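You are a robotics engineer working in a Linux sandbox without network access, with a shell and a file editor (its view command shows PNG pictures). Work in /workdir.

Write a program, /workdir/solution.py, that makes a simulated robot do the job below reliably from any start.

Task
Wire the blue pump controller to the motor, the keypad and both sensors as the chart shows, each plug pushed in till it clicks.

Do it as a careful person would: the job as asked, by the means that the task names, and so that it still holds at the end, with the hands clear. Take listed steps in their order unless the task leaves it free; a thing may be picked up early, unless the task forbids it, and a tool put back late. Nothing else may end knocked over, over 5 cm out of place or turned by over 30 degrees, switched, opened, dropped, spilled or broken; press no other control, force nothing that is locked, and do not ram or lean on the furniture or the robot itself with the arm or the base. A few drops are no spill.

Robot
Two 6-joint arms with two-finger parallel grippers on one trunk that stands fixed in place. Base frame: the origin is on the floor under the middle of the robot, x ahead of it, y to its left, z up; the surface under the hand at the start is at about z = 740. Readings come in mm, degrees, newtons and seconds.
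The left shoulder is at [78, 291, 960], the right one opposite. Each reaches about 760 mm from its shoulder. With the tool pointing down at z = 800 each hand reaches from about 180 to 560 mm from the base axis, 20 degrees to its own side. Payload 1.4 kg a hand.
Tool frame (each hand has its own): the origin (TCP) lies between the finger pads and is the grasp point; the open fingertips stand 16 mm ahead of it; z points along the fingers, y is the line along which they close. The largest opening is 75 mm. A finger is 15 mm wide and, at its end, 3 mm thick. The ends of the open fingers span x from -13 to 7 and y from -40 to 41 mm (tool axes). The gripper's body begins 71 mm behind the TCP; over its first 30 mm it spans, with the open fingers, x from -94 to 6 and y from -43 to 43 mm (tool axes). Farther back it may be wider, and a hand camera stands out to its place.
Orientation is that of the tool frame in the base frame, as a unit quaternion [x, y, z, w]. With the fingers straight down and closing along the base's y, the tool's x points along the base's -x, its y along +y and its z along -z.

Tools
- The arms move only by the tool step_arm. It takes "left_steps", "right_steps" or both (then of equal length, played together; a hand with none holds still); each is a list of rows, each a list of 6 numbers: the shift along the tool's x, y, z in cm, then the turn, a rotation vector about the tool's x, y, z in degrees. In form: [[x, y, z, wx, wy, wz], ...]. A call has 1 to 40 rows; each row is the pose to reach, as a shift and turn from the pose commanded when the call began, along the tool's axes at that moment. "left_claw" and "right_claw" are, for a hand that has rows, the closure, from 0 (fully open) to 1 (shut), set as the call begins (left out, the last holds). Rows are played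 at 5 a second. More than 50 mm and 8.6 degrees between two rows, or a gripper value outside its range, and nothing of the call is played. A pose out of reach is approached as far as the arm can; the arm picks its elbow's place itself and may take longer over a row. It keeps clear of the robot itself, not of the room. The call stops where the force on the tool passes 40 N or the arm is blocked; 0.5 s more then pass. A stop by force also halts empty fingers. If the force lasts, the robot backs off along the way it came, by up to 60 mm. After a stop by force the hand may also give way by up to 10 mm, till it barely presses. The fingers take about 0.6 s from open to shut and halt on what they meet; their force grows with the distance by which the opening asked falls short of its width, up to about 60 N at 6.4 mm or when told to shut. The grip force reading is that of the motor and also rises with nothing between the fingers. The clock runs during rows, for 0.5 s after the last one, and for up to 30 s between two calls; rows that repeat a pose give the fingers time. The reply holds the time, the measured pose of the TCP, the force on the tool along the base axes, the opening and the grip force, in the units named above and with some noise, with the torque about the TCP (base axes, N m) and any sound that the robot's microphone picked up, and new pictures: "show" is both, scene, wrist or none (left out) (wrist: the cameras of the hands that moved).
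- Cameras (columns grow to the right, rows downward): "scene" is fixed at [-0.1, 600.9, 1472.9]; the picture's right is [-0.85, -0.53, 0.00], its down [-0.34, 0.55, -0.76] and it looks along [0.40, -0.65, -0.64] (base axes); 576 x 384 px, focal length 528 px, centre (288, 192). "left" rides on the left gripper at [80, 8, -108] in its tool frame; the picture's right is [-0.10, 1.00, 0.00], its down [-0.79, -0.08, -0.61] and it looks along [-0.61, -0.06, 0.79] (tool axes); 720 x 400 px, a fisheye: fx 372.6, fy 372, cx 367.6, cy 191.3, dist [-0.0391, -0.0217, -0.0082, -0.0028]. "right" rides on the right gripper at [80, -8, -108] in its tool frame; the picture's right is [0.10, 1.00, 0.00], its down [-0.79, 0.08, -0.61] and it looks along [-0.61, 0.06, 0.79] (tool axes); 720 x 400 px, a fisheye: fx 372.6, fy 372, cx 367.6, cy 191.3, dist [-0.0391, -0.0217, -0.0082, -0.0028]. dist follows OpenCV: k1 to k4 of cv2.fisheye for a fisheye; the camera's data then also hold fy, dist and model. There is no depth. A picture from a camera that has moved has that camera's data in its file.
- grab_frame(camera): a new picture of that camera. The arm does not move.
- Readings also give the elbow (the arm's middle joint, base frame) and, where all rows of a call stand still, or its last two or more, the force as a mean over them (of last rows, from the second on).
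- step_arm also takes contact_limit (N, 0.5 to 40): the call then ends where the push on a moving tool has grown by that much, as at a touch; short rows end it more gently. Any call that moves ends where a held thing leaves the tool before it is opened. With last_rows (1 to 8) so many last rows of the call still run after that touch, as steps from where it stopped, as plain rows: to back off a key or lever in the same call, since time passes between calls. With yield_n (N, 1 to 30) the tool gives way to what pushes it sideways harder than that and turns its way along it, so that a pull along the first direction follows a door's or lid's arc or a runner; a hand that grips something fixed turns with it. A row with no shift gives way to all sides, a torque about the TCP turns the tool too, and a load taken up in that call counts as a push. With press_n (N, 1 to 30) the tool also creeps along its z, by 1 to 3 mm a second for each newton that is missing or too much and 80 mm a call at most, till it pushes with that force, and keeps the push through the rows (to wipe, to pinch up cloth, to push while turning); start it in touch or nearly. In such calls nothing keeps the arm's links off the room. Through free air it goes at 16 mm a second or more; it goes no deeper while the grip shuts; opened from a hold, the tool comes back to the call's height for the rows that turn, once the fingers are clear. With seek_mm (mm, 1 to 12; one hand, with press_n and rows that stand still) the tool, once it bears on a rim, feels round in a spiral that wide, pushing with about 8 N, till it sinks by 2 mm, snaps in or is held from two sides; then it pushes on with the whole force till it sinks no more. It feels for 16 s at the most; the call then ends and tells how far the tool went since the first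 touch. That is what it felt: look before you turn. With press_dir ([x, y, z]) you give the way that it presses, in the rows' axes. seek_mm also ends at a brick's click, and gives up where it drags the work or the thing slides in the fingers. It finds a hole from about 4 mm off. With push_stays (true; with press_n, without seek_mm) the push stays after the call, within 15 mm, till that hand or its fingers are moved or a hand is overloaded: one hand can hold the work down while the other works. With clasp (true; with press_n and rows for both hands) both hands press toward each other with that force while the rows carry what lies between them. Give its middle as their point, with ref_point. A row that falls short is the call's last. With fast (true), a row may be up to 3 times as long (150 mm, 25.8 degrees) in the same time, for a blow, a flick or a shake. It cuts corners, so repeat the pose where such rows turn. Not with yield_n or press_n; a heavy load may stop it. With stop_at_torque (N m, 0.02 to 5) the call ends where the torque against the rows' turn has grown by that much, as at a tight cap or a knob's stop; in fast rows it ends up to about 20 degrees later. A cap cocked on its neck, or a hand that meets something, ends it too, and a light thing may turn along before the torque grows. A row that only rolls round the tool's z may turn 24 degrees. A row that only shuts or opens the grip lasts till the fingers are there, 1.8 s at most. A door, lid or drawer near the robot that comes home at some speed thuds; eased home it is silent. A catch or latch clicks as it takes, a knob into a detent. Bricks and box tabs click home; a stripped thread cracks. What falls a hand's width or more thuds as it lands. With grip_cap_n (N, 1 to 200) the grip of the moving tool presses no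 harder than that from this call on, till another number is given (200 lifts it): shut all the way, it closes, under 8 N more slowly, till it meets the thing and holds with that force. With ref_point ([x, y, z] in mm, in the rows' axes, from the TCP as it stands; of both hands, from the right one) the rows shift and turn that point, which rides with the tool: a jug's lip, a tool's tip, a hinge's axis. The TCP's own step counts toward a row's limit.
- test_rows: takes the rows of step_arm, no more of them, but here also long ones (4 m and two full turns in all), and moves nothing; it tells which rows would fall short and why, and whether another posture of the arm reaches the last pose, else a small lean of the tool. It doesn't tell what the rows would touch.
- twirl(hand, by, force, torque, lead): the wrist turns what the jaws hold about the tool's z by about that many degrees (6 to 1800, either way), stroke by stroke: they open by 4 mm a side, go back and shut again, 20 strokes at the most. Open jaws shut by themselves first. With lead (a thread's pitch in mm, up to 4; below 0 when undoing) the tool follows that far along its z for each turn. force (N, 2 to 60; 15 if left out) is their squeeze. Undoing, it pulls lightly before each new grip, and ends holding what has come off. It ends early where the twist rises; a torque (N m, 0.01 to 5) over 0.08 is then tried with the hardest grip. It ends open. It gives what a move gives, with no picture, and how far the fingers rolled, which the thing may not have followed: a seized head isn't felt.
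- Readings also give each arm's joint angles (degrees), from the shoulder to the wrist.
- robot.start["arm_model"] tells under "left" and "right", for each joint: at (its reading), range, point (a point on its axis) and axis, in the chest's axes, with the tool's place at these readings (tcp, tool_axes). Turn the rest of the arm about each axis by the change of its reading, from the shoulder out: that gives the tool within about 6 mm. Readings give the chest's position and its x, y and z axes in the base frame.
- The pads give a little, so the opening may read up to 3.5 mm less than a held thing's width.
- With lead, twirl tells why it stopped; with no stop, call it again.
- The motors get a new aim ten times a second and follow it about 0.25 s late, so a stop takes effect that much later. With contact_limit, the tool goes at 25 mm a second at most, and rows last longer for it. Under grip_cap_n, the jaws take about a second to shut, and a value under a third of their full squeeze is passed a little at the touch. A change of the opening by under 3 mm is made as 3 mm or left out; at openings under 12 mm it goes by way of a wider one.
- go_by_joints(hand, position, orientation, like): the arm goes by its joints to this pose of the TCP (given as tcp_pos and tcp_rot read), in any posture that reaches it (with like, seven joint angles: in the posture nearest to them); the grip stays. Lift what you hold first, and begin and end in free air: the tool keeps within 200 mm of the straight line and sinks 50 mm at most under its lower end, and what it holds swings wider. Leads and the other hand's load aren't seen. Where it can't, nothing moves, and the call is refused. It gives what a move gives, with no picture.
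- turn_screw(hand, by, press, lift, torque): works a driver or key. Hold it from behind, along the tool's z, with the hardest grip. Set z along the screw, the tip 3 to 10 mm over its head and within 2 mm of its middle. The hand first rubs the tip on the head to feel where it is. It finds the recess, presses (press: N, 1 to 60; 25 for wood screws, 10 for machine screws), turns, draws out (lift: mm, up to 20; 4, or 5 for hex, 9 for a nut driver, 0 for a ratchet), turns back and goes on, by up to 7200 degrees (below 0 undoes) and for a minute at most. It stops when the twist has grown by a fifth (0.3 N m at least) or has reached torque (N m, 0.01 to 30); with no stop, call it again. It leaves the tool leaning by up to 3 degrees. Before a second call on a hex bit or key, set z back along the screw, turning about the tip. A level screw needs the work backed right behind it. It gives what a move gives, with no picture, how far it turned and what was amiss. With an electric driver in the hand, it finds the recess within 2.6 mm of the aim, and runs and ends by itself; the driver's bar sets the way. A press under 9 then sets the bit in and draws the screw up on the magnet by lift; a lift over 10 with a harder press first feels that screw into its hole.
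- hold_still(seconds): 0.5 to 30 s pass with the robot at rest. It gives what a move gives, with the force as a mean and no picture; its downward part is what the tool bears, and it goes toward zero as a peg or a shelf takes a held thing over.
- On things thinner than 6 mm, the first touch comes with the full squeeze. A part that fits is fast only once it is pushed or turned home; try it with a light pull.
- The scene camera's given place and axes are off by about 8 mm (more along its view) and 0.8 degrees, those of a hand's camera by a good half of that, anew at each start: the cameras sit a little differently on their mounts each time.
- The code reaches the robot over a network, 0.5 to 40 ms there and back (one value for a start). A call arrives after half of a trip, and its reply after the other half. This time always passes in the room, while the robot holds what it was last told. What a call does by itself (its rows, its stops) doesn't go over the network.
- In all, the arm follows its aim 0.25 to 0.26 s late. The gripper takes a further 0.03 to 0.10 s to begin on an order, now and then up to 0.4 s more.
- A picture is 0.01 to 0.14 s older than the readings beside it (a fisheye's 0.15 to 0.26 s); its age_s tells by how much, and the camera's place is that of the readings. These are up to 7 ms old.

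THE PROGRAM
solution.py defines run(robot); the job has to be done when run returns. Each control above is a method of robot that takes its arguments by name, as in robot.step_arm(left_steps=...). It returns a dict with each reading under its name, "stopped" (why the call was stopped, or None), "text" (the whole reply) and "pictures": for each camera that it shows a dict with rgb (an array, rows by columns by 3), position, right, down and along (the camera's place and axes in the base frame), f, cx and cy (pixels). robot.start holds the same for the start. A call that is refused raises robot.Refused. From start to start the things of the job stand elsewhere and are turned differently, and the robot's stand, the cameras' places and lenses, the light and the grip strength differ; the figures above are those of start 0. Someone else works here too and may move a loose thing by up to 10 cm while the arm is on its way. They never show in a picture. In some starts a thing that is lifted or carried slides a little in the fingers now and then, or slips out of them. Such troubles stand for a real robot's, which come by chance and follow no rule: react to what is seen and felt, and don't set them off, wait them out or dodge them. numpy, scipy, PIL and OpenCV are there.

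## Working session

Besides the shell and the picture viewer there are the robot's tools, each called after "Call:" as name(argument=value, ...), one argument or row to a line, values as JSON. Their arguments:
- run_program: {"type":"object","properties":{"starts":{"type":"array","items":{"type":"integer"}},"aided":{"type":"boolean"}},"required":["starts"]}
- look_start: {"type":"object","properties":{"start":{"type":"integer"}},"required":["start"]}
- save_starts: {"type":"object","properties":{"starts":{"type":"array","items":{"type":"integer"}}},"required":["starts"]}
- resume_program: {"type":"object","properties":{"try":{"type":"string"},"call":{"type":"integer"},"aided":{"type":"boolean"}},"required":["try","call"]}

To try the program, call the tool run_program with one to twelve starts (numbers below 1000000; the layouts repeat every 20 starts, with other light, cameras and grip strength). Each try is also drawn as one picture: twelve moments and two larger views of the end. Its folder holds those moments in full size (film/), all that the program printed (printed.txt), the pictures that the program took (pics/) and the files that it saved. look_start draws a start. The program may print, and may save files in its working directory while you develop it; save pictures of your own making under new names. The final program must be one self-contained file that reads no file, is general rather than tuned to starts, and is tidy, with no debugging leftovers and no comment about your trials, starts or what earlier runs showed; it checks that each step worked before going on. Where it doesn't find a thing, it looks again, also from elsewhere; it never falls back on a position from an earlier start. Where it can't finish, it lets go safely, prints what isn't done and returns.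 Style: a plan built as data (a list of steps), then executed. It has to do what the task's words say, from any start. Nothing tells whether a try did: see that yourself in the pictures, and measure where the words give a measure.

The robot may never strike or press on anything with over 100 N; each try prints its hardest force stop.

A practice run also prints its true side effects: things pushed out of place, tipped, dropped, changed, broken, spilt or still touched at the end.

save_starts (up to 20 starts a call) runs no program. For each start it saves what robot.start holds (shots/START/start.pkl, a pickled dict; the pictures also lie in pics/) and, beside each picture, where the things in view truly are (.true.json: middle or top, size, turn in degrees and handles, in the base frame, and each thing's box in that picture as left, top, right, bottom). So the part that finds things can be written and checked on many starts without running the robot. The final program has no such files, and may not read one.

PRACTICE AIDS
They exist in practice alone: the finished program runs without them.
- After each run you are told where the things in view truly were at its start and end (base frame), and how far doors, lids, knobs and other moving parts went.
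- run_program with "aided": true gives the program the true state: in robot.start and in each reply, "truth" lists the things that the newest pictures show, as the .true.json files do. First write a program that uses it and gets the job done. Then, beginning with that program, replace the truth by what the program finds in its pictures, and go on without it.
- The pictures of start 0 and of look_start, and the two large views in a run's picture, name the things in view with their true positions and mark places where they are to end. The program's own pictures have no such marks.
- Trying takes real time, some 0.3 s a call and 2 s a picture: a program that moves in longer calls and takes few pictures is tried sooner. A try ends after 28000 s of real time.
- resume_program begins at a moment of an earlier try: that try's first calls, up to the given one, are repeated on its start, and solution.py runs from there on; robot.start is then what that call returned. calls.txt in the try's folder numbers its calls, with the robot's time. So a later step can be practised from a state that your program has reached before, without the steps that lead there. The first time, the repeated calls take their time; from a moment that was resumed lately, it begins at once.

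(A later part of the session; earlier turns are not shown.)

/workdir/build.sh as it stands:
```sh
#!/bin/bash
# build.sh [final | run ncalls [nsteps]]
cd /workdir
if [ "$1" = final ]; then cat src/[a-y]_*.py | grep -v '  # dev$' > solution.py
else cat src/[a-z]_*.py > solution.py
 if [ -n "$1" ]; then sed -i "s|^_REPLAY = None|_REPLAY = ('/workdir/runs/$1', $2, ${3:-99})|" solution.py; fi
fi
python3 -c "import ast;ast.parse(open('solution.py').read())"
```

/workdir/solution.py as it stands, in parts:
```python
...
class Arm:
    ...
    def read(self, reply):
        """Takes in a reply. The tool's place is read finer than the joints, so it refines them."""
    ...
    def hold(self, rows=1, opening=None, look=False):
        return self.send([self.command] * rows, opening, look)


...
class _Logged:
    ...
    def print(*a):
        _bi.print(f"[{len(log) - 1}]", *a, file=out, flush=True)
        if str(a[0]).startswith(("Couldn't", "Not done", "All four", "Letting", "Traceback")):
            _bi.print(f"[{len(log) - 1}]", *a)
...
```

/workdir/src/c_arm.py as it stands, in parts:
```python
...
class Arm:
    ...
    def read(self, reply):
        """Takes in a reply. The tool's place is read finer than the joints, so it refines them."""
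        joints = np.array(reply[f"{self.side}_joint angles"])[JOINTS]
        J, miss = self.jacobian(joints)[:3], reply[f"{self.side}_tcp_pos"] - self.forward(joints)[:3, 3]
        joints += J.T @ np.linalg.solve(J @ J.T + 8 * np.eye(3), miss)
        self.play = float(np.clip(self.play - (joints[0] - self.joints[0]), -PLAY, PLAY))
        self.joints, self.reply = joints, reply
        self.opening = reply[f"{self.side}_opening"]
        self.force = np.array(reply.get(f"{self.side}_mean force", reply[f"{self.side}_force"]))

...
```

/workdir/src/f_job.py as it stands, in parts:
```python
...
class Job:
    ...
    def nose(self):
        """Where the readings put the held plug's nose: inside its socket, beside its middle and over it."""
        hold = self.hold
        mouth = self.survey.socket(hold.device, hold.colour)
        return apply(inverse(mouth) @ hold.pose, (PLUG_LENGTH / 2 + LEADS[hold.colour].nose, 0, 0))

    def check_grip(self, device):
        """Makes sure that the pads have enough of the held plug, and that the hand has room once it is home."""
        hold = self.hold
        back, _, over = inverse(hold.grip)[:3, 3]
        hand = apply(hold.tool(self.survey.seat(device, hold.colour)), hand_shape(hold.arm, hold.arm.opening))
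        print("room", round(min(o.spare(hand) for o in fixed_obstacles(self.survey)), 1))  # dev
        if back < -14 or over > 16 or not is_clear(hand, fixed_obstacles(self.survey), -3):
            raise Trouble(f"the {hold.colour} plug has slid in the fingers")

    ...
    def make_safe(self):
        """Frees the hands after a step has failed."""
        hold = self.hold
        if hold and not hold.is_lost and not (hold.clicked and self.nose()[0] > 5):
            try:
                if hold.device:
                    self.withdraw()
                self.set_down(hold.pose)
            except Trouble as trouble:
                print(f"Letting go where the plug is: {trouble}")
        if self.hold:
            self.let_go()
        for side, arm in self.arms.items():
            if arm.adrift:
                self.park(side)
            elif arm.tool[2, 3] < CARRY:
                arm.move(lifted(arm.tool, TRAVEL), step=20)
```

Call:
run_program(
  starts=[110,111,112,113,114,115,116,117,118,119],
  aided=true,
)

```text
start 110: the program ran to its end; ended at 548 s after 207 calls; force stops 0; side effects: none; picture: runs/043_start110/film.png
truly, at the start (base frame, mm): red lead middle [254.0, 175.0, 742.0]; red plug middle [239.0, 43.0, 748.0], turned -177.0 degrees; red plug middle [283.0, 45.0, 748.0], turned -177.0 degrees; yellow lead middle [420.0, 154.0, 743.0]; yellow plug middle [387.0, 50.0, 747.0], turned 174.0 degrees; yellow plug middle [431.0, 46.0, 747.0], turned 174.0 degrees; blue lead middle [400.0, -220.0, 743.0]; blue plug middle [380.0, -115.0, 747.0], turned -1.0 degrees; blue plug middle [424.0, -116.0, 747.0], turned -1.0 degrees; white lead middle [254.0, -221.0, 742.0]; white plug middle [258.0, -90.0, 747.0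], turned -11.0 degrees; white plug middle [301.0, -98.0, 747.0], turned -11.0 degrees
truly, at the end (base frame, mm): red lead middle [369.0, 116.0, 763.0]; red plug middle [475.0, -26.0, 785.0], turned -90.0 degrees; red plug middle [475.0, 260.0, 785.0], turned -90.0 degrees; yellow lead middle [374.0, 81.0, 763.0]; yellow plug middle [476.0, 22.0, 785.0], turned -90.0 degrees; yellow plug middle [476.0, 140.0, 785.0], turned -90.0 degrees; blue lead middle [374.0, -181.0, 763.0]; blue plug middle [474.0, -122.0, 785.0], turned -90.0 degrees; blue plug middle [474.0, -240.0, 785.0], turned -90.0 degrees; white lead middle [370.0, -217.0, 764.0]; white plug middle [474.0, -74.0, 785.0], turned -90.0 degrees; white plug middle [474.0, -360.0, 785.0], turned -90.0 degrees
[207] All four leads are plugged in.

start 111: the program ran to its end; ended at 568 s after 216 calls; force stops 0; side effects: none; picture: runs/043_start111/film.png
truly, at the start (base frame, mm): red lead middle [279.0, 212.0, 742.0]; red plug middle [297.0, 81.0, 748.0], turned -163.0 degrees; red plug middle [339.0, 94.0, 748.0], turned -163.0 degrees; yellow lead middle [478.0, 70.0, 743.0]; yellow plug middle [415.0, -19.0, 747.0], turned 157.0 degrees; yellow plug middle [456.0, -36.0, 747.0], turned 157.0 degrees; blue lead middle [417.0, -221.0, 743.0]; blue plug middle [417.0, -114.0, 747.0], turned -12.0 degrees; blue plug middle [460.0, -123.0, 747.0], turned -12.0 degrees; white lead middle [315.0, -217.0, 742.0]; white plug middle [316.0, -85.0, 747.0], turned -10.0 degrees; white plug middle [360.0, -93.0, 747.0], turned -10.0 degrees
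truly, at the end (base frame, mm): red lead middle [419.0, 116.0, 762.0]; red plug middle [525.0, -26.0, 785.0], turned -90.0 degrees; red plug middle [525.0, 260.0, 785.0], turned -90.0 degrees; yellow lead middle [424.0, 81.0, 763.0]; yellow plug middle [525.0, 22.0, 785.0], turned -90.0 degrees; yellow plug middle [525.0, 140.0, 785.0], turned -90.0 degrees; blue lead middle [424.0, -181.0, 763.0]; blue plug middle [524.0, -122.0, 785.0], turned -90.0 degrees; blue plug middle [524.0, -240.0, 785.0], turned -90.0 degrees; white lead middle [420.0, -217.0, 762.0]; white plug middle [524.0, -74.0, 785.0], turned -90.0 degrees; white plug middle [523.0, -360.0, 784.0], turned -90.0 degrees
[116] Couldn't plug the yellow lead into the keypad: the yellow plug has slid in the fingers
[216] All four leads are plugged in.

start 112: the program ran to its end; ended at 539 s after 205 calls; force stops 0; side effects: none; picture: runs/043_start112/film.png
truly, at the start (base frame, mm): red lead middle [265.0, 384.0, 742.0]; red plug middle [277.0, 251.0, 748.0], turned -165.0 degrees; red plug middle [319.0, 263.0, 748.0], turned -165.0 degrees; yellow lead middle [436.0, 158.0, 743.0]; yellow plug middle [401.0, 55.0, 747.0], turned 173.0 degrees; yellow plug middle [445.0, 50.0, 747.0], turned 173.0 degrees; blue lead middle [388.0, -214.0, 743.0]; blue plug middle [392.0, -106.0, 747.0], turned -14.0 degrees; blue plug middle [434.0, -118.0, 747.0], turned -15.0 degrees; white lead middle [323.0, -140.0, 742.0]; white plug middle [284.0, -15.0, 747.0], turned 8.0 degrees; white plug middle [328.0, -8.0, 747.0], turned 8.0 degrees
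truly, at the end (base frame, mm): red lead middle [369.0, 217.0, 762.0]; red plug middle [475.0, 74.0, 785.0], turned -90.0 degrees; red plug middle [475.0, 360.0, 785.0], turned -90.0 degrees; yellow lead middle [374.0, 184.0, 762.0]; yellow plug middle [475.0, 122.0, 785.0], turned -90.0 degrees; yellow plug middle [476.0, 240.0, 785.0], turned -90.0 degrees; blue lead middle [374.0, -82.0, 763.0]; blue plug middle [474.0, -22.0, 785.0], turned -90.0 degrees; blue plug middle [474.0, -140.0, 785.0], turned -90.0 degrees; white lead middle [370.0, -117.0, 763.0]; white plug middle [474.0, 26.0, 785.0], turned -90.0 degrees; white plug middle [474.0, -260.0, 785.0], turned -90.0 degrees
[205] All four leads are plugged in.

start 113: the program ran to its end; ended at 573 s after 218 calls; force stops 0; side effects: none; picture: runs/043_start113/film.png
truly, at the start (base frame, mm): red lead middle [327.0, 144.0, 742.0]; red plug middle [266.0, 26.0, 748.0], turned 162.0 degrees; red plug middle [308.0, 12.0, 748.0], turned 162.0 degrees; yellow lead middle [376.0, 32.0, 743.0]; yellow plug middle [391.0, -76.0, 747.0], turned -161.0 degrees; yellow plug middle [432.0, -61.0, 747.0], turned -161.0 degrees; blue lead middle [432.0, -370.0, 743.0]; blue plug middle [413.0, -265.0, 747.0], turned -1.0 degrees; blue plug middle [457.0, -266.0, 747.0], turned -1.0 degrees; white lead middle [287.0, -271.0, 742.0]; white plug middle [296.0, -139.0, 747.0], turned -13.0 degrees; white plug middle [339.0, -150.0, 747.0], turned -13.0 degrees
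truly, at the end (base frame, mm): red lead middle [369.0, 66.0, 762.0]; red plug middle [475.0, -76.0, 785.0], turned -90.0 degrees; red plug middle [475.0, 210.0, 785.0], turned -90.0 degrees; yellow lead middle [374.0, 31.0, 763.0]; yellow plug middle [475.0, -28.0, 785.0], turned -90.0 degrees; yellow plug middle [476.0, 90.0, 785.0], turned -90.0 degrees; blue lead middle [374.0, -231.0, 763.0]; blue plug middle [474.0, -172.0, 785.0], turned -90.0 degrees; blue plug middle [474.0, -290.0, 785.0], turned -90.0 degrees; white lead middle [370.0, -267.0, 763.0]; white plug middle [474.0, -124.0, 785.0], turned -90.0 degrees; white plug middle [474.0, -410.0, 785.0], turned -90.0 degrees
[218] All four leads are plugged in.

start 114: the program ran to its end; ended at 543 s after 206 calls; force stops 0; side effects: none; picture: runs/043_start114/film.png
truly, at the start (base frame, mm): red lead middle [256.0, 297.0, 741.0]; red plug middle [292.0, 168.0, 748.0], turned -155.0 degrees; red plug middle [332.0, 187.0, 748.0], turned -155.0 degrees; yellow lead middle [477.0, 253.0, 743.0]; yellow plug middle [418.0, 161.0, 747.0], turned 159.0 degrees; yellow plug middle [459.0, 146.0, 747.0], turned 159.0 degrees; blue lead middle [455.0, -59.0, 743.0]; blue plug middle [442.0, 47.0, 747.0], turned -5.0 degrees; blue plug middle [486.0, 43.0, 747.0], turned -5.0 degrees; white lead middle [273.0, -36.0, 742.0]; white plug middle [291.0, 94.0, 747.0], turned -18.0 degrees; white plug middle [333.0, 81.0, 747.0], turned -18.0 degrees
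truly, at the end (base frame, mm): red lead middle [420.0, 266.0, 763.0]; red plug middle [525.0, 124.0, 785.0], turned -90.0 degrees; red plug middle [525.0, 410.0, 785.0], turned -90.0 degrees; yellow lead middle [424.0, 231.0, 763.0]; yellow plug middle [526.0, 172.0, 785.0], turned -90.0 degrees; yellow plug middle [525.0, 290.0, 785.0], turned -90.0 degrees; blue lead middle [424.0, -31.0, 763.0]; blue plug middle [524.0, 28.0, 785.0], turned -90.0 degrees; blue plug middle [524.0, -90.0, 785.0], turned -90.0 degrees; white lead middle [420.0, -67.0, 764.0]; white plug middle [524.0, 76.0, 785.0], turned -90.0 degrees; white plug middle [524.0, -210.0, 785.0], turned -90.0 degrees
[206] All four leads are plugged in.

start 115: the program ran to its end; ended at 612 s after 230 calls; force stops 0; side effects: none; picture: runs/043_start115/film.png
truly, at the start (base frame, mm): red lead middle [283.0, 234.0, 742.0]; red plug middle [252.0, 105.0, 748.0], turned 176.0 degrees; red plug middle [296.0, 102.0, 748.0], turned 176.0 degrees; yellow lead middle [384.0, 197.0, 743.0]; yellow plug middle [376.0, 88.0, 747.0], turned -172.0 degrees; yellow plug middle [420.0, 94.0, 747.0], turned -172.0 degrees; blue lead middle [370.0, -92.0, 743.0]; blue plug middle [360.0, 15.0, 747.0], turned -6.0 degrees; blue plug middle [404.0, 10.0, 747.0], turned -6.0 degrees; white lead middle [296.0, -185.0, 743.0]; white plug middle [320.0, -57.0, 747.0], turned -20.0 degrees; white plug middle [362.0, -70.0, 748.0], turned -22.0 degrees
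truly, at the end (base frame, mm): red lead middle [370.0, 167.0, 763.0]; red plug middle [475.0, 24.0, 785.0], turned -90.0 degrees; red plug middle [475.0, 310.0, 785.0], turned -90.0 degrees; yellow lead middle [374.0, 131.0, 763.0]; yellow plug middle [475.0, 72.0, 785.0], turned -90.0 degrees; yellow plug middle [476.0, 190.0, 785.0], turned -90.0 degrees; blue lead middle [374.0, -131.0, 763.0]; blue plug middle [474.0, -72.0, 785.0], turned -90.0 degrees; blue plug middle [474.0, -190.0, 785.0], turned -90.0 degrees; white lead middle [370.0, -167.0, 763.0]; white plug middle [474.0, -24.0, 785.0], turned -90.0 degrees; white plug middle [474.0, -310.0, 785.0], turned -90.0 degrees
[230] All four leads are plugged in.

start 116: the program ran to its end; ended at 580 s after 220 calls; force stops 0; side effects: none; picture: runs/043_start116/film.png
truly, at the start (base frame, mm): red lead middle [294.0, 280.0, 742.0]; red plug middle [284.0, 147.0, 748.0], turned -175.0 degrees; red plug middle [328.0, 152.0, 748.0], turned -175.0 degrees; yellow lead middle [367.0, 151.0, 743.0]; yellow plug middle [386.0, 42.0, 747.0], turned -152.0 degrees; yellow plug middle [425.0, 63.0, 747.0], turned -152.0 degrees; blue lead middle [361.0, -161.0, 745.0]; blue plug middle [366.0, -48.0, 747.0], turned -10.0 degrees; blue plug middle [406.0, -72.0, 747.0], turned -8.0 degrees; white lead middle [325.0, -186.0, 742.0]; white plug middle [263.0, -71.0, 747.0], turned 19.0 degrees; white plug middle [304.0, -56.0, 747.0], turned 15.0 degrees
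truly, at the end (base frame, mm): red lead middle [369.0, 216.0, 762.0]; red plug middle [475.0, 74.0, 785.0], turned -90.0 degrees; red plug middle [474.0, 360.0, 785.0], turned -90.0 degrees; yellow lead middle [375.0, 188.0, 764.0]; yellow plug middle [475.0, 122.0, 785.0], turned -90.0 degrees; yellow plug middle [476.0, 240.0, 785.0], turned -90.0 degrees; blue lead middle [374.0, -81.0, 763.0]; blue plug middle [474.0, -22.0, 785.0], turned -90.0 degrees; blue plug middle [474.0, -140.0, 785.0], turned -90.0 degrees; white lead middle [370.0, -116.0, 763.0]; white plug middle [474.0, 26.0, 785.0], turned -90.0 degrees; white plug middle [474.0, -260.0, 785.0], turned -90.0 degrees
[220] All four leads are plugged in.

start 117: the program ran to its end; ended at 551 s after 207 calls; force stops 0; side effects: none; picture: runs/043_start117/film.png
truly, at the start (base frame, mm): red lead middle [317.0, 129.0, 742.0]; red plug middle [290.0, -1.0, 748.0], turned 178.0 degrees; red plug middle [334.0, -3.0, 748.0], turned 178.0 degrees; yellow lead middle [497.0, 139.0, 743.0]; yellow plug middle [440.0, 46.0, 747.0], turned 160.0 degrees; yellow plug middle [482.0, 31.0, 747.0], turned 160.0 degrees; blue lead middle [402.0, -177.0, 743.0]; blue plug middle [383.0, -71.0, 747.0], turned -2.0 degrees; blue plug middle [427.0, -73.0, 747.0], turned -2.0 degrees; white lead middle [294.0, -316.0, 742.0]; white plug middle [274.0, -186.0, 747.0], turned -1.0 degrees; white plug middle [318.0, -186.0, 747.0], turned -1.0 degrees
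truly, at the end (base frame, mm): red lead middle [419.0, 66.0, 762.0]; red plug middle [525.0, -76.0, 785.0], turned -90.0 degrees; red plug middle [525.0, 210.0, 785.0], turned -90.0 degrees; yellow lead middle [424.0, 31.0, 763.0]; yellow plug middle [525.0, -28.0, 785.0], turned -90.0 degrees; yellow plug middle [526.0, 90.0, 785.0], turned -90.0 degrees; blue lead middle [424.0, -231.0, 763.0]; blue plug middle [524.0, -172.0, 785.0], turned -90.0 degrees; blue plug middle [524.0, -290.0, 785.0], turned -90.0 degrees; white lead middle [420.0, -267.0, 763.0]; white plug middle [524.0, -124.0, 785.0], turned -90.0 degrees; white plug middle [524.0, -410.0, 785.0], turned -90.0 degrees
[207] All four leads are plugged in.

start 118: the program ran to its end; ended at 591 s after 225 calls; force stops 0; side effects: none; picture: runs/043_start118/film.png
truly, at the start (base frame, mm): red lead middle [320.0, 186.0, 742.0]; red plug middle [285.0, 58.0, 748.0], turned 174.0 degrees; red plug middle [329.0, 54.0, 748.0], turned 174.0 degrees; yellow lead middle [421.0, 305.0, 743.0]; yellow plug middle [402.0, 198.0, 747.0], turned -178.0 degrees; yellow plug middle [446.0, 199.0, 747.0], turned -178.0 degrees; blue lead middle [421.0, -26.0, 743.0]; blue plug middle [409.0, 80.0, 747.0], turned -5.0 degrees; blue plug middle [453.0, 76.0, 747.0], turned -5.0 degrees; white lead middle [348.0, -256.0, 742.0]; white plug middle [326.0, -126.0, 747.0], turned 0.0 degrees; white plug middle [371.0, -126.0, 747.0], turned 0.0 degrees
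truly, at the end (base frame, mm): red lead middle [369.0, 216.0, 762.0]; red plug middle [475.0, 74.0, 785.0], turned -90.0 degrees; red plug middle [475.0, 360.0, 785.0], turned -90.0 degrees; yellow lead middle [374.0, 181.0, 763.0]; yellow plug middle [476.0, 122.0, 785.0], turned -90.0 degrees; yellow plug middle [476.0, 240.0, 785.0], turned -90.0 degrees; blue lead middle [374.0, -81.0, 763.0]; blue plug middle [474.0, -22.0, 785.0], turned -90.0 degrees; blue plug middle [474.0, -140.0, 785.0], turned -90.0 degrees; white lead middle [370.0, -117.0, 763.0]; white plug middle [474.0, 26.0, 785.0], turned -90.0 degrees; white plug middle [474.0, -260.0, 785.0], turned -90.0 degrees
[225] All four leads are plugged in.

start 119: the program ran to its end; ended at 609 s after 232 calls; force stops 0; side effects: none; picture: runs/043_start119/film.png
truly, at the start (base frame, mm): red lead middle [283.0, 41.0, 742.0]; red plug middle [316.0, -87.0, 748.0], turned -156.0 degrees; red plug middle [357.0, -70.0, 748.0], turned -156.0 degrees; yellow lead middle [428.0, 57.0, 743.0]; yellow plug middle [404.0, -49.0, 747.0], turned 179.0 degrees; yellow plug middle [448.0, -50.0, 747.0], turned 179.0 degrees; blue lead middle [394.0, -389.0, 743.0]; blue plug middle [376.0, -284.0, 747.0], turned -2.0 degrees; blue plug middle [420.0, -285.0, 747.0], turned -2.0 degrees; white lead middle [342.0, -333.0, 742.0]; white plug middle [327.0, -202.0, 747.0], turned -3.0 degrees; white plug middle [371.0, -205.0, 747.0], turned -3.0 degrees
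truly, at the end (base frame, mm): red lead middle [369.0, 67.0, 762.0]; red plug middle [475.0, -76.0, 785.0], turned -90.0 degrees; red plug middle [475.0, 210.0, 785.0], turned -90.0 degrees; yellow lead middle [374.0, 31.0, 763.0]; yellow plug middle [475.0, -28.0, 785.0], turned -90.0 degrees; yellow plug middle [475.0, 90.0, 785.0], turned -90.0 degrees; blue lead middle [374.0, -231.0, 763.0]; blue plug middle [474.0, -172.0, 785.0], turned -90.0 degrees; blue plug middle [474.0, -290.0, 785.0], turned -90.0 degrees; white lead middle [370.0, -267.0, 763.0]; white plug middle [474.0, -124.0, 785.0], turned -90.0 degrees; white plug middle [474.0, -410.0, 785.0], turned -90.0 degrees
[232] All four leads are plugged in.
```

```bash
cd /workdir && grep -n "grip\|room\|Couldn" runs/043_start111/out.txt | grep -B6 -A1 "Couldn" | cut -c1-200
python3 - <<'EOF'
p='src/f_job.py'; s=open(p).read()
s=s.replace('plug has slid in the fingers")','plug sits badly between the fingers")')
s=s.replace("if hold and not hold.is_lost and not (hold.clicked and self.nose()[0] > 5):","if hold and not hold.is_lost and not (hold.device and hold.clicked and self.nose()[0] > 5):")
open(p,'w').write(s)
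EOF
./build.sh final && wc -l solution.py && grep -n "print(\|dump\|truth\|dev\b\|open(\|pickle\|_FAULT\|start [0-9]\|run [0-9]" solution.py; awk 'length>140{print FILENAME": "FNR": "length}' solution.py
python3 - <<'EOF'
import ast,re
src=open('/workdir/solution.py').read(); tree=ast.parse(src)
names=[]
for n in ast.walk(tree):
    if isinstance(n,(ast.FunctionDef,ast.ClassDef)): names.append(n.name)
    if isinstance(n,(ast.Import,ast.ImportFrom)): names+= [(a.asname or a.name).split('.')[0] for a in n.names]
for n in tree.body:
    if isinstance(n,ast.Assign):
        names+=[x.id for t in n.targets for x in ast.walk(t) if isinstance(x,ast.Name)]
print('used once:',[n for n in names if len(re.findall(r'\b'+n+r'\b',src))<2])
# unused locals and attributes
for f in ast.walk(tree):
    if isinstance(f,ast.FunctionDef):
        st={x.id for x in ast.walk(f) if isinstance(x,ast.Name) and isinstance(x.ctx,ast.Store)}|{a.arg for a in f.args.args}
        ld={x.id for x in ast.walk(f) if isinstance(x,ast.Name) and isinstance(x.ctx,ast.Load)}
        if st-ld-{'_','self'}: print(f.name,st-ld-{'_','self'})
sa={x.attr for x in ast.walk(tree) if isinstance(x,ast.Attribute) and isinstance(x.ctx,ast.Store)}
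la={x.attr for x in ast.walk(tree) if isinstance(x,ast.Attribute) and isinstance(x.ctx,ast.Load)}
print('attrs never read',sa-la)
EOF
```

```text
172:[114] grip 0.67 [ 0.52 -0.2   0.99 -0.03 -1.02 -0.14] 0.7 [ 0.67 -0.21  0.89 -0.02 -1.7  -0.11] 15.0 [-7.37  0.17 12.17]
173:[114] room -2.8
176:[115] grip 0.74 [ 0.38 -0.17  1.09 -0.   -1.05 -0.15] 0.73 [ 0.21 -0.18  1.2   0.01 -1.58 -0.17] 15.0 [-7.23  0.15 12.06]
177:[115] room -3.0
180:[116] grip 0.75 [ 0.27 -0.18  1.21  0.02 -1.15 -0.2 ] 0.73 [-0.11 -0.15  1.44  0.04 -1.56 -0.16] 15.0 [-7.1   0.16 11.96]
181:[116] room -3.2
182:[116] Couldn't plug the yellow lead into the keypad: the yellow plug has slid in the fingers
193:[128] grip 0.81 [ 0.45 -0.13  0.22  0.02  0.17 -0.21] 0.81 [ 0.64 -0.14  0.15  0.02  0.17 -0.19] 15.0 [-8.84  0.1  10.64]
1713 solution.py
1650:                print(f"Letting go where the plug is: {trouble}")
1702:            print(f"Couldn't {step.goal}: {trouble}")
1713:    print("Not done: " + "; ".join(undone.values()) if undone else "All four leads are plugged in.")
used once: ['run']
attrs never read {'force'}
```

View /workdir/runs/043_start119/film.png

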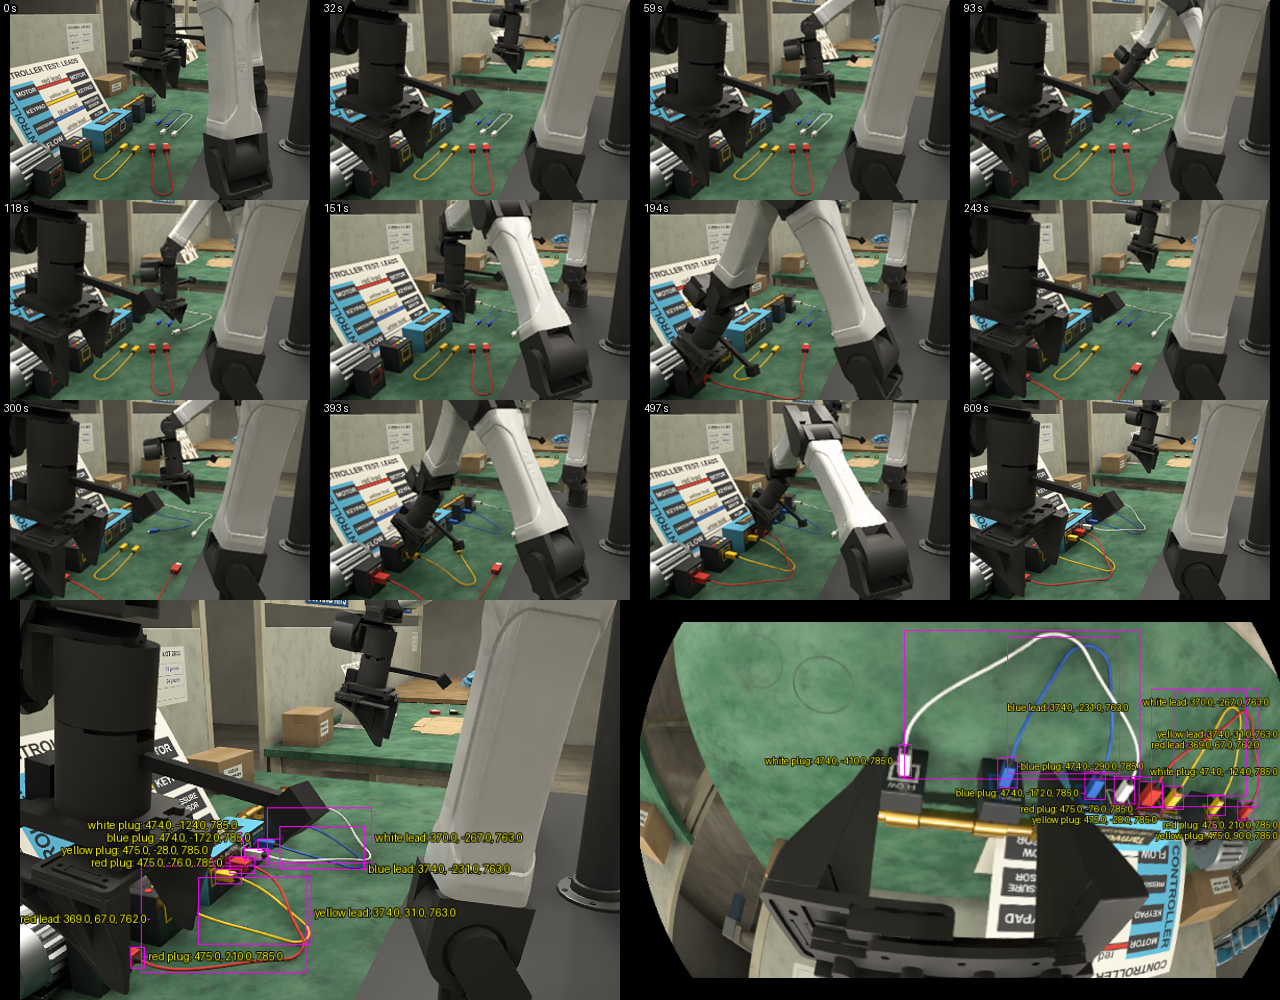

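```bash
cd /workdir && python3 - <<'EOF'
p='src/c_arm.py'; s=open(p).read()
line='''        self.force = np.array(reply.get(f"{self.side}_mean force", reply[f"{self.side}_force"]))'''
assert line in s
s=s.replace(line,line+"  # dev"); open(p,'w').write(s)
EOF
./build.sh final && grep -c "\.force" solution.py; grep -n "#" solution.py | cut -c1-170 | sed 's/^\([0-9]*\):.*#/\1 #/' | head -80; cp src/* old/v8/; cp solution.py old/v8/solution_final.py; md5sum solution.py
```

```text
0
20 # ---------------------------------------------------------------- geometry
82 # ---------------------------------------------------------------- pictures
217 # ---------------------------------------------------------------- the equipment
221 # of a plug's body, without nose and sleeve
223 # radius of a plug's edges
246 # colour of a socket's frame: its place to the left of the middle
247 # half width and half height of the frames
248 # half length of the straight part of the lower front edge
249 # its blocks: where each begins behind the front, its half width and its top
260 # above the sockets
261 # how far below the sockets the rounded lower edges are seen
432 # from where it was seen
470 # glare can hide its colour, but not its rim
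538 # ---------------------------------------------------------------- the arms
540 # the readings that are real joints
541 # how far friction makes each joint trail its command
543 # N m for a radian
544 # bounds the push of a move that meets something
545 # of the first joint, to either side
548 # the robot keeps its hands out of its stand
549 # from tip to root: x, thickness and z
593 # true joint angles less read ones
598 # whether the robot's own command may differ from this one
747 # ---------------------------------------------------------------- where things truly are
749 # of the joints' errors that stay
750 # of those that change as the arm moves
752 # farther devices are too small in a picture to be measured
912 # ---------------------------------------------------------------- room for the hand
914 # the tool's height over the mat with the fingertips just clear of it
915 # and with them clear of the cords
916 # a plug whose middle is higher than this lies on something
917 # along which a leaning finger meets the plug
918 # of a leaning tool behind the middle of the plug's body
919 # a straighter arm doesn't keep to its command closely enough for a grasp
920 # of a hand that takes a plug off the mat
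921 # a plug that is rolled by less against the fingers is turned square as they shut
922 # of the map of the mat
1015 # forward, along the plug
1016 # of the tool behind the middle of the plug's body
1017 # about the plug's length
1018 # about the vertical
1052 # ---------------------------------------------------------------- the work
1054 # of the empty hand
1055 # of the hand with a plug
1056 # of the hand while it holds a plug level for its socket
1057 # by how much the fingers open wider than the plug
1060 # more of both would hold the plug by its top edge
1063 # lean, back, roll and skew at a plug that is hemmed in
1064 # before the controller,
1065 # beside it, z, yaw, lean
1066 # of the plug's nose before its socket, beside it and over it
1067 # beside and over the socket's middle
1068 # by which the arm falls short in height on its last small steps
1069 # force and roll of the pushes that get the nose in
1070 # force, pitch and yaw of those that get the plug home
1072 # force of the push that follows the click
1074 # how far a held plug may be from where it was taken
1075 # and after it has slid
1076 # score of a plug that was seen well
1077 # so far before the devices a plug is clear of the cords of the inner leads
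1078 # and so far before them the hand has room at a plug
1079 # how far a loose lead's cord reaches behind its plugs
1080 # a cord that gets farther out could sweep a plug that was put aside off the table
1081 # of the tool before a socket, over it, and its lean
1103 # its pose in the tool's frame, as it was taken
1104 # and as it was last seen
1105 # at whose socket it is
1149 # sides whose camera has been measured on the hand
1150 # and whose arm has been measured against the devices
1151 # the other plugs that were last seen on the mat
1154 # how often a plug has been fetched for each socket
1155 # how far each plug seemed to stand out once it was home
1157 # ------------------------------------------------------------ getting about
1198 # ------------------------------------------------------------ finding things
1277 # ------------------------------------------------------------ taking a plug
1365 # the robot keeps clear of its stand by the opening that a move begins with
1381 # the lower fingertip lets the hand farther down once it has come in
1488 # ------------------------------------------------------------ plugging it in
1659 # ---------------------------------------------------------------- the plan
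1671 # such a step is no part of the job's result
88f3e0b580dc967bae77fbef0b13af5a  solution.py
```

Call:
run_program(
  starts=[1007,1008,1009,1010,1011,1012,1013,1014,1015,1016,1017,1018],
)

```text
start 1007: the program ran to its end; ended at 607 s after 230 calls; force stops 0; side effects: none; picture: runs/044_start1007/film.png
truly, at the start (base frame, mm): red lead middle [316.0, 14.0, 742.0]; red plug middle [381.0, -102.0, 748.0], turned -142.0 degrees; red plug middle [415.0, -75.0, 748.0], turned -142.0 degrees; yellow lead middle [347.0, 188.0, 743.0]; yellow plug middle [360.0, 80.0, 747.0], turned -162.0 degrees; yellow plug middle [402.0, 94.0, 747.0], turned -162.0 degrees; blue lead middle [431.0, -362.0, 743.0]; blue plug middle [404.0, -258.0, 747.0], turned 3.0 degrees; blue plug middle [448.0, -256.0, 747.0], turned 3.0 degrees; white lead middle [347.0, -301.0, 742.0]; white plug middle [369.0, -177.0, 747.0], turned -8.0 degrees; white plug middle [413.0, -183.0, 747.0], turned -8.0 degrees
truly, at the end (base frame, mm): red lead middle [369.0, 116.0, 762.0]; red plug middle [475.0, -26.0, 785.0], turned -90.0 degrees; red plug middle [475.0, 260.0, 785.0], turned -90.0 degrees; yellow lead middle [374.0, 81.0, 763.0]; yellow plug middle [475.0, 22.0, 785.0], turned -90.0 degrees; yellow plug middle [475.0, 140.0, 785.0], turned -90.0 degrees; blue lead middle [374.0, -181.0, 763.0]; blue plug middle [474.0, -122.0, 785.0], turned -90.0 degrees; blue plug middle [474.0, -240.0, 785.0], turned -90.0 degrees; white lead middle [371.0, -211.0, 764.0]; white plug middle [474.0, -74.0, 785.0], turned -90.0 degrees; white plug middle [474.0, -360.0, 785.0], turned -90.0 degrees
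All four leads are plugged in.

start 1008: the program ran to its end; ended at 606 s after 226 calls; force stops 0; side effects: none; picture: runs/044_start1008/film.png
truly, at the start (base frame, mm): red lead middle [372.0, 92.0, 743.0]; red plug middle [298.0, -18.0, 748.0], turned 154.0 degrees; red plug middle [335.0, -34.0, 748.0], turned 159.0 degrees; yellow lead middle [396.0, 57.0, 745.0]; yellow plug middle [412.0, -51.0, 747.0], turned -159.0 degrees; yellow plug middle [454.0, -34.0, 747.0], turned -161.0 degrees; blue lead middle [338.0, -252.0, 744.0]; blue plug middle [376.0, -152.0, 747.0], turned -34.0 degrees; blue plug middle [413.0, -175.0, 747.0], turned -31.0 degrees; white lead middle [326.0, -266.0, 744.0]; white plug middle [260.0, -152.0, 747.0], turned 20.0 degrees; white plug middle [293.0, -138.0, 747.0], turned 23.0 degrees
truly, at the end (base frame, mm): red lead middle [391.0, 80.0, 763.0]; red plug middle [475.0, -76.0, 785.0], turned -90.0 degrees; red plug middle [475.0, 210.0, 785.0], turned -89.0 degrees; yellow lead middle [387.0, 58.0, 771.0]; yellow plug middle [475.0, -28.0, 785.0], turned -90.0 degrees; yellow plug middle [476.0, 90.0, 785.0], turned -90.0 degrees; blue lead middle [380.0, -253.0, 762.0]; blue plug middle [474.0, -172.0, 785.0], turned -89.0 degrees; blue plug middle [474.0, -290.0, 785.0], turned -90.0 degrees; white lead middle [379.0, -267.0, 768.0]; white plug middle [474.0, -124.0, 785.0], turned -90.0 degrees; white plug middle [474.0, -410.0, 785.0], turned -90.0 degrees
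All four leads are plugged in.

start 1009: the program ran to its end; ended at 536 s after 204 calls; force stops 0; side effects: none; picture: runs/044_start1009/film.png
truly, at the start (base frame, mm): red lead middle [288.0, 289.0, 742.0]; red plug middle [299.0, 156.0, 748.0], turned -166.0 degrees; red plug middle [342.0, 167.0, 748.0], turned -166.0 degrees; yellow lead middle [457.0, 249.0, 743.0]; yellow plug middle [421.0, 146.0, 747.0], turned 173.0 degrees; yellow plug middle [465.0, 141.0, 747.0], turned 173.0 degrees; blue lead middle [383.0, -61.0, 743.0]; blue plug middle [397.0, 45.0, 747.0], turned -19.0 degrees; blue plug middle [438.0, 30.0, 747.0], turned -19.0 degrees; white lead middle [237.0, -95.0, 735.0]; white plug middle [300.0, 21.0, 747.0], turned -38.0 degrees; white plug middle [334.0, -7.0, 747.0], turned -38.0 degrees
truly, at the end (base frame, mm): red lead middle [420.0, 266.0, 762.0]; red plug middle [525.0, 124.0, 785.0], turned -90.0 degrees; red plug middle [525.0, 410.0, 785.0], turned -90.0 degrees; yellow lead middle [424.0, 231.0, 763.0]; yellow plug middle [526.0, 172.0, 785.0], turned -90.0 degrees; yellow plug middle [525.0, 290.0, 785.0], turned -90.0 degrees; blue lead middle [424.0, -31.0, 763.0]; blue plug middle [524.0, 28.0, 785.0], turned -90.0 degrees; blue plug middle [524.0, -90.0, 785.0], turned -90.0 degrees; white lead middle [420.0, -67.0, 764.0]; white plug middle [524.0, 76.0, 785.0], turned -90.0 degrees; white plug middle [524.0, -210.0, 785.0], turned -90.0 degrees
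All four leads are plugged in.

start 1010: the program ran to its end; ended at 550 s after 210 calls; force stops 0; side effects: none; picture: runs/044_start1010/film.png
truly, at the start (base frame, mm): red lead middle [254.0, 175.0, 742.0]; red plug middle [239.0, 43.0, 748.0], turned -177.0 degrees; red plug middle [283.0, 45.0, 748.0], turned -177.0 degrees; yellow lead middle [420.0, 154.0, 743.0]; yellow plug middle [387.0, 50.0, 747.0], turned 174.0 degrees; yellow plug middle [431.0, 46.0, 747.0], turned 174.0 degrees; blue lead middle [400.0, -220.0, 743.0]; blue plug middle [380.0, -115.0, 747.0], turned -1.0 degrees; blue plug middle [424.0, -116.0, 747.0], turned -1.0 degrees; white lead middle [254.0, -221.0, 742.0]; white plug middle [258.0, -90.0, 747.0], turned -11.0 degrees; white plug middle [301.0, -98.0, 747.0], turned -11.0 degrees
truly, at the end (base frame, mm): red lead middle [369.0, 117.0, 762.0]; red plug middle [475.0, -26.0, 785.0], turned -90.0 degrees; red plug middle [475.0, 260.0, 785.0], turned -90.0 degrees; yellow lead middle [374.0, 81.0, 763.0]; yellow plug middle [475.0, 22.0, 785.0], turned -90.0 degrees; yellow plug middle [476.0, 140.0, 785.0], turned -90.0 degrees; blue lead middle [374.0, -181.0, 763.0]; blue plug middle [474.0, -122.0, 785.0], turned -90.0 degrees; blue plug middle [474.0, -240.0, 785.0], turned -90.0 degrees; white lead middle [370.0, -217.0, 763.0]; white plug middle [474.0, -74.0, 785.0], turned -90.0 degrees; white plug middle [474.0, -360.0, 785.0], turned -90.0 degrees
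All four leads are plugged in.

start 1011: the program ran to its end; ended at 543 s after 204 calls; force stops 0; side effects: none; picture: runs/044_start1011/film.png
truly, at the start (base frame, mm): red lead middle [279.0, 212.0, 742.0]; red plug middle [297.0, 81.0, 748.0], turned -163.0 degrees; red plug middle [339.0, 94.0, 748.0], turned -163.0 degrees; yellow lead middle [478.0, 70.0, 743.0]; yellow plug middle [415.0, -19.0, 747.0], turned 157.0 degrees; yellow plug middle [456.0, -36.0, 747.0], turned 157.0 degrees; blue lead middle [417.0, -221.0, 743.0]; blue plug middle [417.0, -114.0, 747.0], turned -12.0 degrees; blue plug middle [460.0, -123.0, 747.0], turned -12.0 degrees; white lead middle [315.0, -217.0, 742.0]; white plug middle [316.0, -85.0, 747.0], turned -10.0 degrees; white plug middle [360.0, -93.0, 747.0], turned -10.0 degrees
truly, at the end (base frame, mm): red lead middle [419.0, 116.0, 763.0]; red plug middle [525.0, -26.0, 785.0], turned -90.0 degrees; red plug middle [525.0, 260.0, 785.0], turned -90.0 degrees; yellow lead middle [424.0, 81.0, 764.0]; yellow plug middle [526.0, 22.0, 785.0], turned -90.0 degrees; yellow plug middle [525.0, 140.0, 785.0], turned -90.0 degrees; blue lead middle [424.0, -181.0, 763.0]; blue plug middle [524.0, -122.0, 785.0], turned -90.0 degrees; blue plug middle [524.0, -240.0, 785.0], turned -90.0 degrees; white lead middle [420.0, -217.0, 763.0]; white plug middle [524.0, -74.0, 785.0], turned -90.0 degrees; white plug middle [524.0, -360.0, 785.0], turned -90.0 degrees
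All four leads are plugged in.

start 1012: the program ran to its end; ended at 560 s after 214 calls; force stops 0; side effects: none; picture: runs/044_start1012/film.png
truly, at the start (base frame, mm): red lead middle [265.0, 384.0, 742.0]; red plug middle [277.0, 251.0, 748.0], turned -165.0 degrees; red plug middle [319.0, 263.0, 748.0], turned -165.0 degrees; yellow lead middle [436.0, 158.0, 743.0]; yellow plug middle [401.0, 55.0, 747.0], turned 173.0 degrees; yellow plug middle [445.0, 50.0, 747.0], turned 173.0 degrees; blue lead middle [388.0, -214.0, 743.0]; blue plug middle [392.0, -106.0, 747.0], turned -14.0 degrees; blue plug middle [434.0, -118.0, 747.0], turned -15.0 degrees; white lead middle [323.0, -140.0, 742.0]; white plug middle [284.0, -15.0, 747.0], turned 8.0 degrees; white plug middle [328.0, -8.0, 747.0], turned 8.0 degrees
truly, at the end (base frame, mm): red lead middle [369.0, 216.0, 762.0]; red plug middle [475.0, 74.0, 785.0], turned -90.0 degrees; red plug middle [475.0, 360.0, 785.0], turned -90.0 degrees; yellow lead middle [374.0, 183.0, 763.0]; yellow plug middle [476.0, 122.0, 785.0], turned -90.0 degrees; yellow plug middle [476.0, 240.0, 785.0], turned -90.0 degrees; blue lead middle [374.0, -82.0, 763.0]; blue plug middle [474.0, -22.0, 785.0], turned -90.0 degrees; blue plug middle [474.0, -140.0, 785.0], turned -90.0 degrees; white lead middle [370.0, -117.0, 763.0]; white plug middle [474.0, 26.0, 785.0], turned -90.0 degrees; white plug middle [474.0, -260.0, 785.0], turned -90.0 degrees
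All four leads are plugged in.

start 1013: the program ran to its end; ended at 574 s after 219 calls; force stops 0; side effects: none; picture: runs/044_start1013/film.png
truly, at the start (base frame, mm): red lead middle [327.0, 144.0, 742.0]; red plug middle [266.0, 26.0, 748.0], turned 162.0 degrees; red plug middle [308.0, 12.0, 748.0], turned 162.0 degrees; yellow lead middle [376.0, 32.0, 743.0]; yellow plug middle [391.0, -76.0, 747.0], turned -161.0 degrees; yellow plug middle [432.0, -61.0, 747.0], turned -161.0 degrees; blue lead middle [432.0, -370.0, 743.0]; blue plug middle [413.0, -265.0, 747.0], turned -1.0 degrees; blue plug middle [457.0, -266.0, 747.0], turned -1.0 degrees; white lead middle [287.0, -271.0, 742.0]; white plug middle [296.0, -139.0, 747.0], turned -13.0 degrees; white plug middle [339.0, -150.0, 747.0], turned -13.0 degrees
truly, at the end (base frame, mm): red lead middle [369.0, 67.0, 762.0]; red plug middle [474.0, -76.0, 785.0], turned -90.0 degrees; red plug middle [475.0, 210.0, 785.0], turned -90.0 degrees; yellow lead middle [374.0, 32.0, 763.0]; yellow plug middle [475.0, -28.0, 785.0], turned -90.0 degrees; yellow plug middle [476.0, 90.0, 785.0], turned -90.0 degrees; blue lead middle [374.0, -231.0, 763.0]; blue plug middle [474.0, -172.0, 785.0], turned -90.0 degrees; blue plug middle [474.0, -290.0, 785.0], turned -90.0 degrees; white lead middle [370.0, -267.0, 763.0]; white plug middle [474.0, -124.0, 785.0], turned -90.0 degrees; white plug middle [474.0, -410.0, 785.0], turned -90.0 degrees
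All four leads are plugged in.

start 1014: the program ran to its end; ended at 537 s after 207 calls; force stops 0; side effects: none; picture: runs/044_start1014/film.png
truly, at the start (base frame, mm): red lead middle [256.0, 297.0, 741.0]; red plug middle [292.0, 168.0, 748.0], turned -155.0 degrees; red plug middle [332.0, 187.0, 748.0], turned -155.0 degrees; yellow lead middle [477.0, 253.0, 743.0]; yellow plug middle [418.0, 161.0, 747.0], turned 159.0 degrees; yellow plug middle [459.0, 146.0, 747.0], turned 159.0 degrees; blue lead middle [455.0, -59.0, 743.0]; blue plug middle [442.0, 47.0, 747.0], turned -5.0 degrees; blue plug middle [486.0, 43.0, 747.0], turned -5.0 degrees; white lead middle [273.0, -36.0, 742.0]; white plug middle [291.0, 94.0, 747.0], turned -18.0 degrees; white plug middle [333.0, 81.0, 747.0], turned -18.0 degrees
truly, at the end (base frame, mm): red lead middle [420.0, 267.0, 763.0]; red plug middle [525.0, 124.0, 785.0], turned -90.0 degrees; red plug middle [525.0, 410.0, 785.0], turned -90.0 degrees; yellow lead middle [424.0, 231.0, 763.0]; yellow plug middle [526.0, 172.0, 785.0], turned -90.0 degrees; yellow plug middle [526.0, 290.0, 785.0], turned -90.0 degrees; blue lead middle [424.0, -31.0, 764.0]; blue plug middle [524.0, 28.0, 785.0], turned -90.0 degrees; blue plug middle [524.0, -90.0, 785.0], turned -90.0 degrees; white lead middle [420.0, -67.0, 764.0]; white plug middle [524.0, 76.0, 785.0], turned -90.0 degrees; white plug middle [524.0, -210.0, 785.0], turned -90.0 degrees
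All four leads are plugged in.

start 1015: the program ran to its end; ended at 620 s after 234 calls; force stops 0; side effects: none; picture: runs/044_start1015/film.png
truly, at the start (base frame, mm): red lead middle [283.0, 234.0, 742.0]; red plug middle [252.0, 105.0, 748.0], turned 176.0 degrees; red plug middle [296.0, 102.0, 748.0], turned 176.0 degrees; yellow lead middle [384.0, 197.0, 743.0]; yellow plug middle [376.0, 88.0, 747.0], turned -172.0 degrees; yellow plug middle [420.0, 94.0, 747.0], turned -172.0 degrees; blue lead middle [370.0, -92.0, 743.0]; blue plug middle [360.0, 15.0, 747.0], turned -6.0 degrees; blue plug middle [404.0, 10.0, 747.0], turned -6.0 degrees; white lead middle [296.0, -185.0, 743.0]; white plug middle [320.0, -57.0, 747.0], turned -20.0 degrees; white plug middle [362.0, -70.0, 748.0], turned -22.0 degrees
truly, at the end (base frame, mm): red lead middle [370.0, 167.0, 763.0]; red plug middle [475.0, 24.0, 785.0], turned -90.0 degrees; red plug middle [475.0, 310.0, 785.0], turned -90.0 degrees; yellow lead middle [374.0, 131.0, 763.0]; yellow plug middle [476.0, 72.0, 785.0], turned -90.0 degrees; yellow plug middle [476.0, 190.0, 785.0], turned -90.0 degrees; blue lead middle [374.0, -131.0, 763.0]; blue plug middle [474.0, -72.0, 785.0], turned -90.0 degrees; blue plug middle [474.0, -190.0, 785.0], turned -90.0 degrees; white lead middle [370.0, -166.0, 764.0]; white plug middle [474.0, -24.0, 785.0], turned -90.0 degrees; white plug middle [474.0, -310.0, 785.0], turned -90.0 degrees
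All four leads are plugged in.

start 1016: the program ran to its end; ended at 583 s after 223 calls; force stops 0; side effects: none; picture: runs/044_start1016/film.png
truly, at the start (base frame, mm): red lead middle [294.0, 280.0, 742.0]; red plug middle [284.0, 147.0, 748.0], turned -175.0 degrees; red plug middle [328.0, 152.0, 748.0], turned -175.0 degrees; yellow lead middle [367.0, 151.0, 743.0]; yellow plug middle [386.0, 42.0, 747.0], turned -152.0 degrees; yellow plug middle [425.0, 63.0, 747.0], turned -152.0 degrees; blue lead middle [361.0, -161.0, 745.0]; blue plug middle [366.0, -48.0, 747.0], turned -10.0 degrees; blue plug middle [406.0, -72.0, 747.0], turned -8.0 degrees; white lead middle [325.0, -186.0, 742.0]; white plug middle [263.0, -71.0, 747.0], turned 19.0 degrees; white plug middle [304.0, -56.0, 747.0], turned 15.0 degrees
truly, at the end (base frame, mm): red lead middle [369.0, 217.0, 762.0]; red plug middle [475.0, 74.0, 785.0], turned -90.0 degrees; red plug middle [475.0, 360.0, 785.0], turned -90.0 degrees; yellow lead middle [375.0, 188.0, 763.0]; yellow plug middle [475.0, 122.0, 785.0], turned -90.0 degrees; yellow plug middle [475.0, 240.0, 785.0], turned -90.0 degrees; blue lead middle [374.0, -81.0, 763.0]; blue plug middle [474.0, -22.0, 785.0], turned -90.0 degrees; blue plug middle [474.0, -140.0, 785.0], turned -90.0 degrees; white lead middle [370.0, -117.0, 763.0]; white plug middle [474.0, 26.0, 785.0], turned -90.0 degrees; white plug middle [474.0, -260.0, 785.0], turned -90.0 degrees
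All four leads are plugged in.

start 1017: the program ran to its end; ended at 544 s after 202 calls; force stops 0; side effects: none; picture: runs/044_start1017/film.png
truly, at the start (base frame, mm): red lead middle [317.0, 129.0, 742.0]; red plug middle [290.0, -1.0, 748.0], turned 178.0 degrees; red plug middle [334.0, -3.0, 748.0], turned 178.0 degrees; yellow lead middle [497.0, 139.0, 743.0]; yellow plug middle [440.0, 46.0, 747.0], turned 160.0 degrees; yellow plug middle [482.0, 31.0, 747.0], turned 160.0 degrees; blue lead middle [402.0, -177.0, 743.0]; blue plug middle [383.0, -71.0, 747.0], turned -2.0 degrees; blue plug middle [427.0, -73.0, 747.0], turned -2.0 degrees; white lead middle [294.0, -316.0, 742.0]; white plug middle [274.0, -186.0, 747.0], turned -1.0 degrees; white plug middle [318.0, -186.0, 747.0], turned -1.0 degrees
truly, at the end (base frame, mm): red lead middle [419.0, 66.0, 762.0]; red plug middle [525.0, -76.0, 785.0], turned -90.0 degrees; red plug middle [525.0, 210.0, 785.0], turned -90.0 degrees; yellow lead middle [424.0, 31.0, 763.0]; yellow plug middle [525.0, -28.0, 785.0], turned -90.0 degrees; yellow plug middle [526.0, 90.0, 785.0], turned -90.0 degrees; blue lead middle [424.0, -231.0, 763.0]; blue plug middle [524.0, -172.0, 785.0], turned -90.0 degrees; blue plug middle [524.0, -290.0, 785.0], turned -90.0 degrees; white lead middle [420.0, -267.0, 763.0]; white plug middle [524.0, -124.0, 785.0], turned -90.0 degrees; white plug middle [524.0, -410.0, 785.0], turned -90.0 degrees
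All four leads are plugged in.

start 1018: the program ran to its end; ended at 588 s after 222 calls; force stops 0; side effects: none; picture: runs/044_start1018/film.png
truly, at the start (base frame, mm): red lead middle [320.0, 186.0, 742.0]; red plug middle [285.0, 58.0, 748.0], turned 174.0 degrees; red plug middle [329.0, 54.0, 748.0], turned 174.0 degrees; yellow lead middle [421.0, 305.0, 743.0]; yellow plug middle [402.0, 198.0, 747.0], turned -178.0 degrees; yellow plug middle [446.0, 199.0, 747.0], turned -178.0 degrees; blue lead middle [421.0, -26.0, 743.0]; blue plug middle [409.0, 80.0, 747.0], turned -5.0 degrees; blue plug middle [453.0, 76.0, 747.0], turned -5.0 degrees; white lead middle [349.0, -256.0, 742.0]; white plug middle [327.0, -126.0, 747.0], turned 0.0 degrees; white plug middle [371.0, -126.0, 747.0], turned 0.0 degrees
truly, at the end (base frame, mm): red lead middle [369.0, 217.0, 762.0]; red plug middle [475.0, 74.0, 785.0], turned -90.0 degrees; red plug middle [475.0, 360.0, 785.0], turned -90.0 degrees; yellow lead middle [374.0, 181.0, 763.0]; yellow plug middle [475.0, 122.0, 785.0], turned -90.0 degrees; yellow plug middle [475.0, 240.0, 785.0], turned -90.0 degrees; blue lead middle [374.0, -81.0, 763.0]; blue plug middle [474.0, -22.0, 785.0], turned -90.0 degrees; blue plug middle [474.0, -140.0, 785.0], turned -90.0 degrees; white lead middle [370.0, -117.0, 763.0]; white plug middle [474.0, 26.0, 785.0], turned -90.0 degrees; white plug middle [474.0, -260.0, 785.0], turned -90.0 degrees
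All four leads are plugged in.
```

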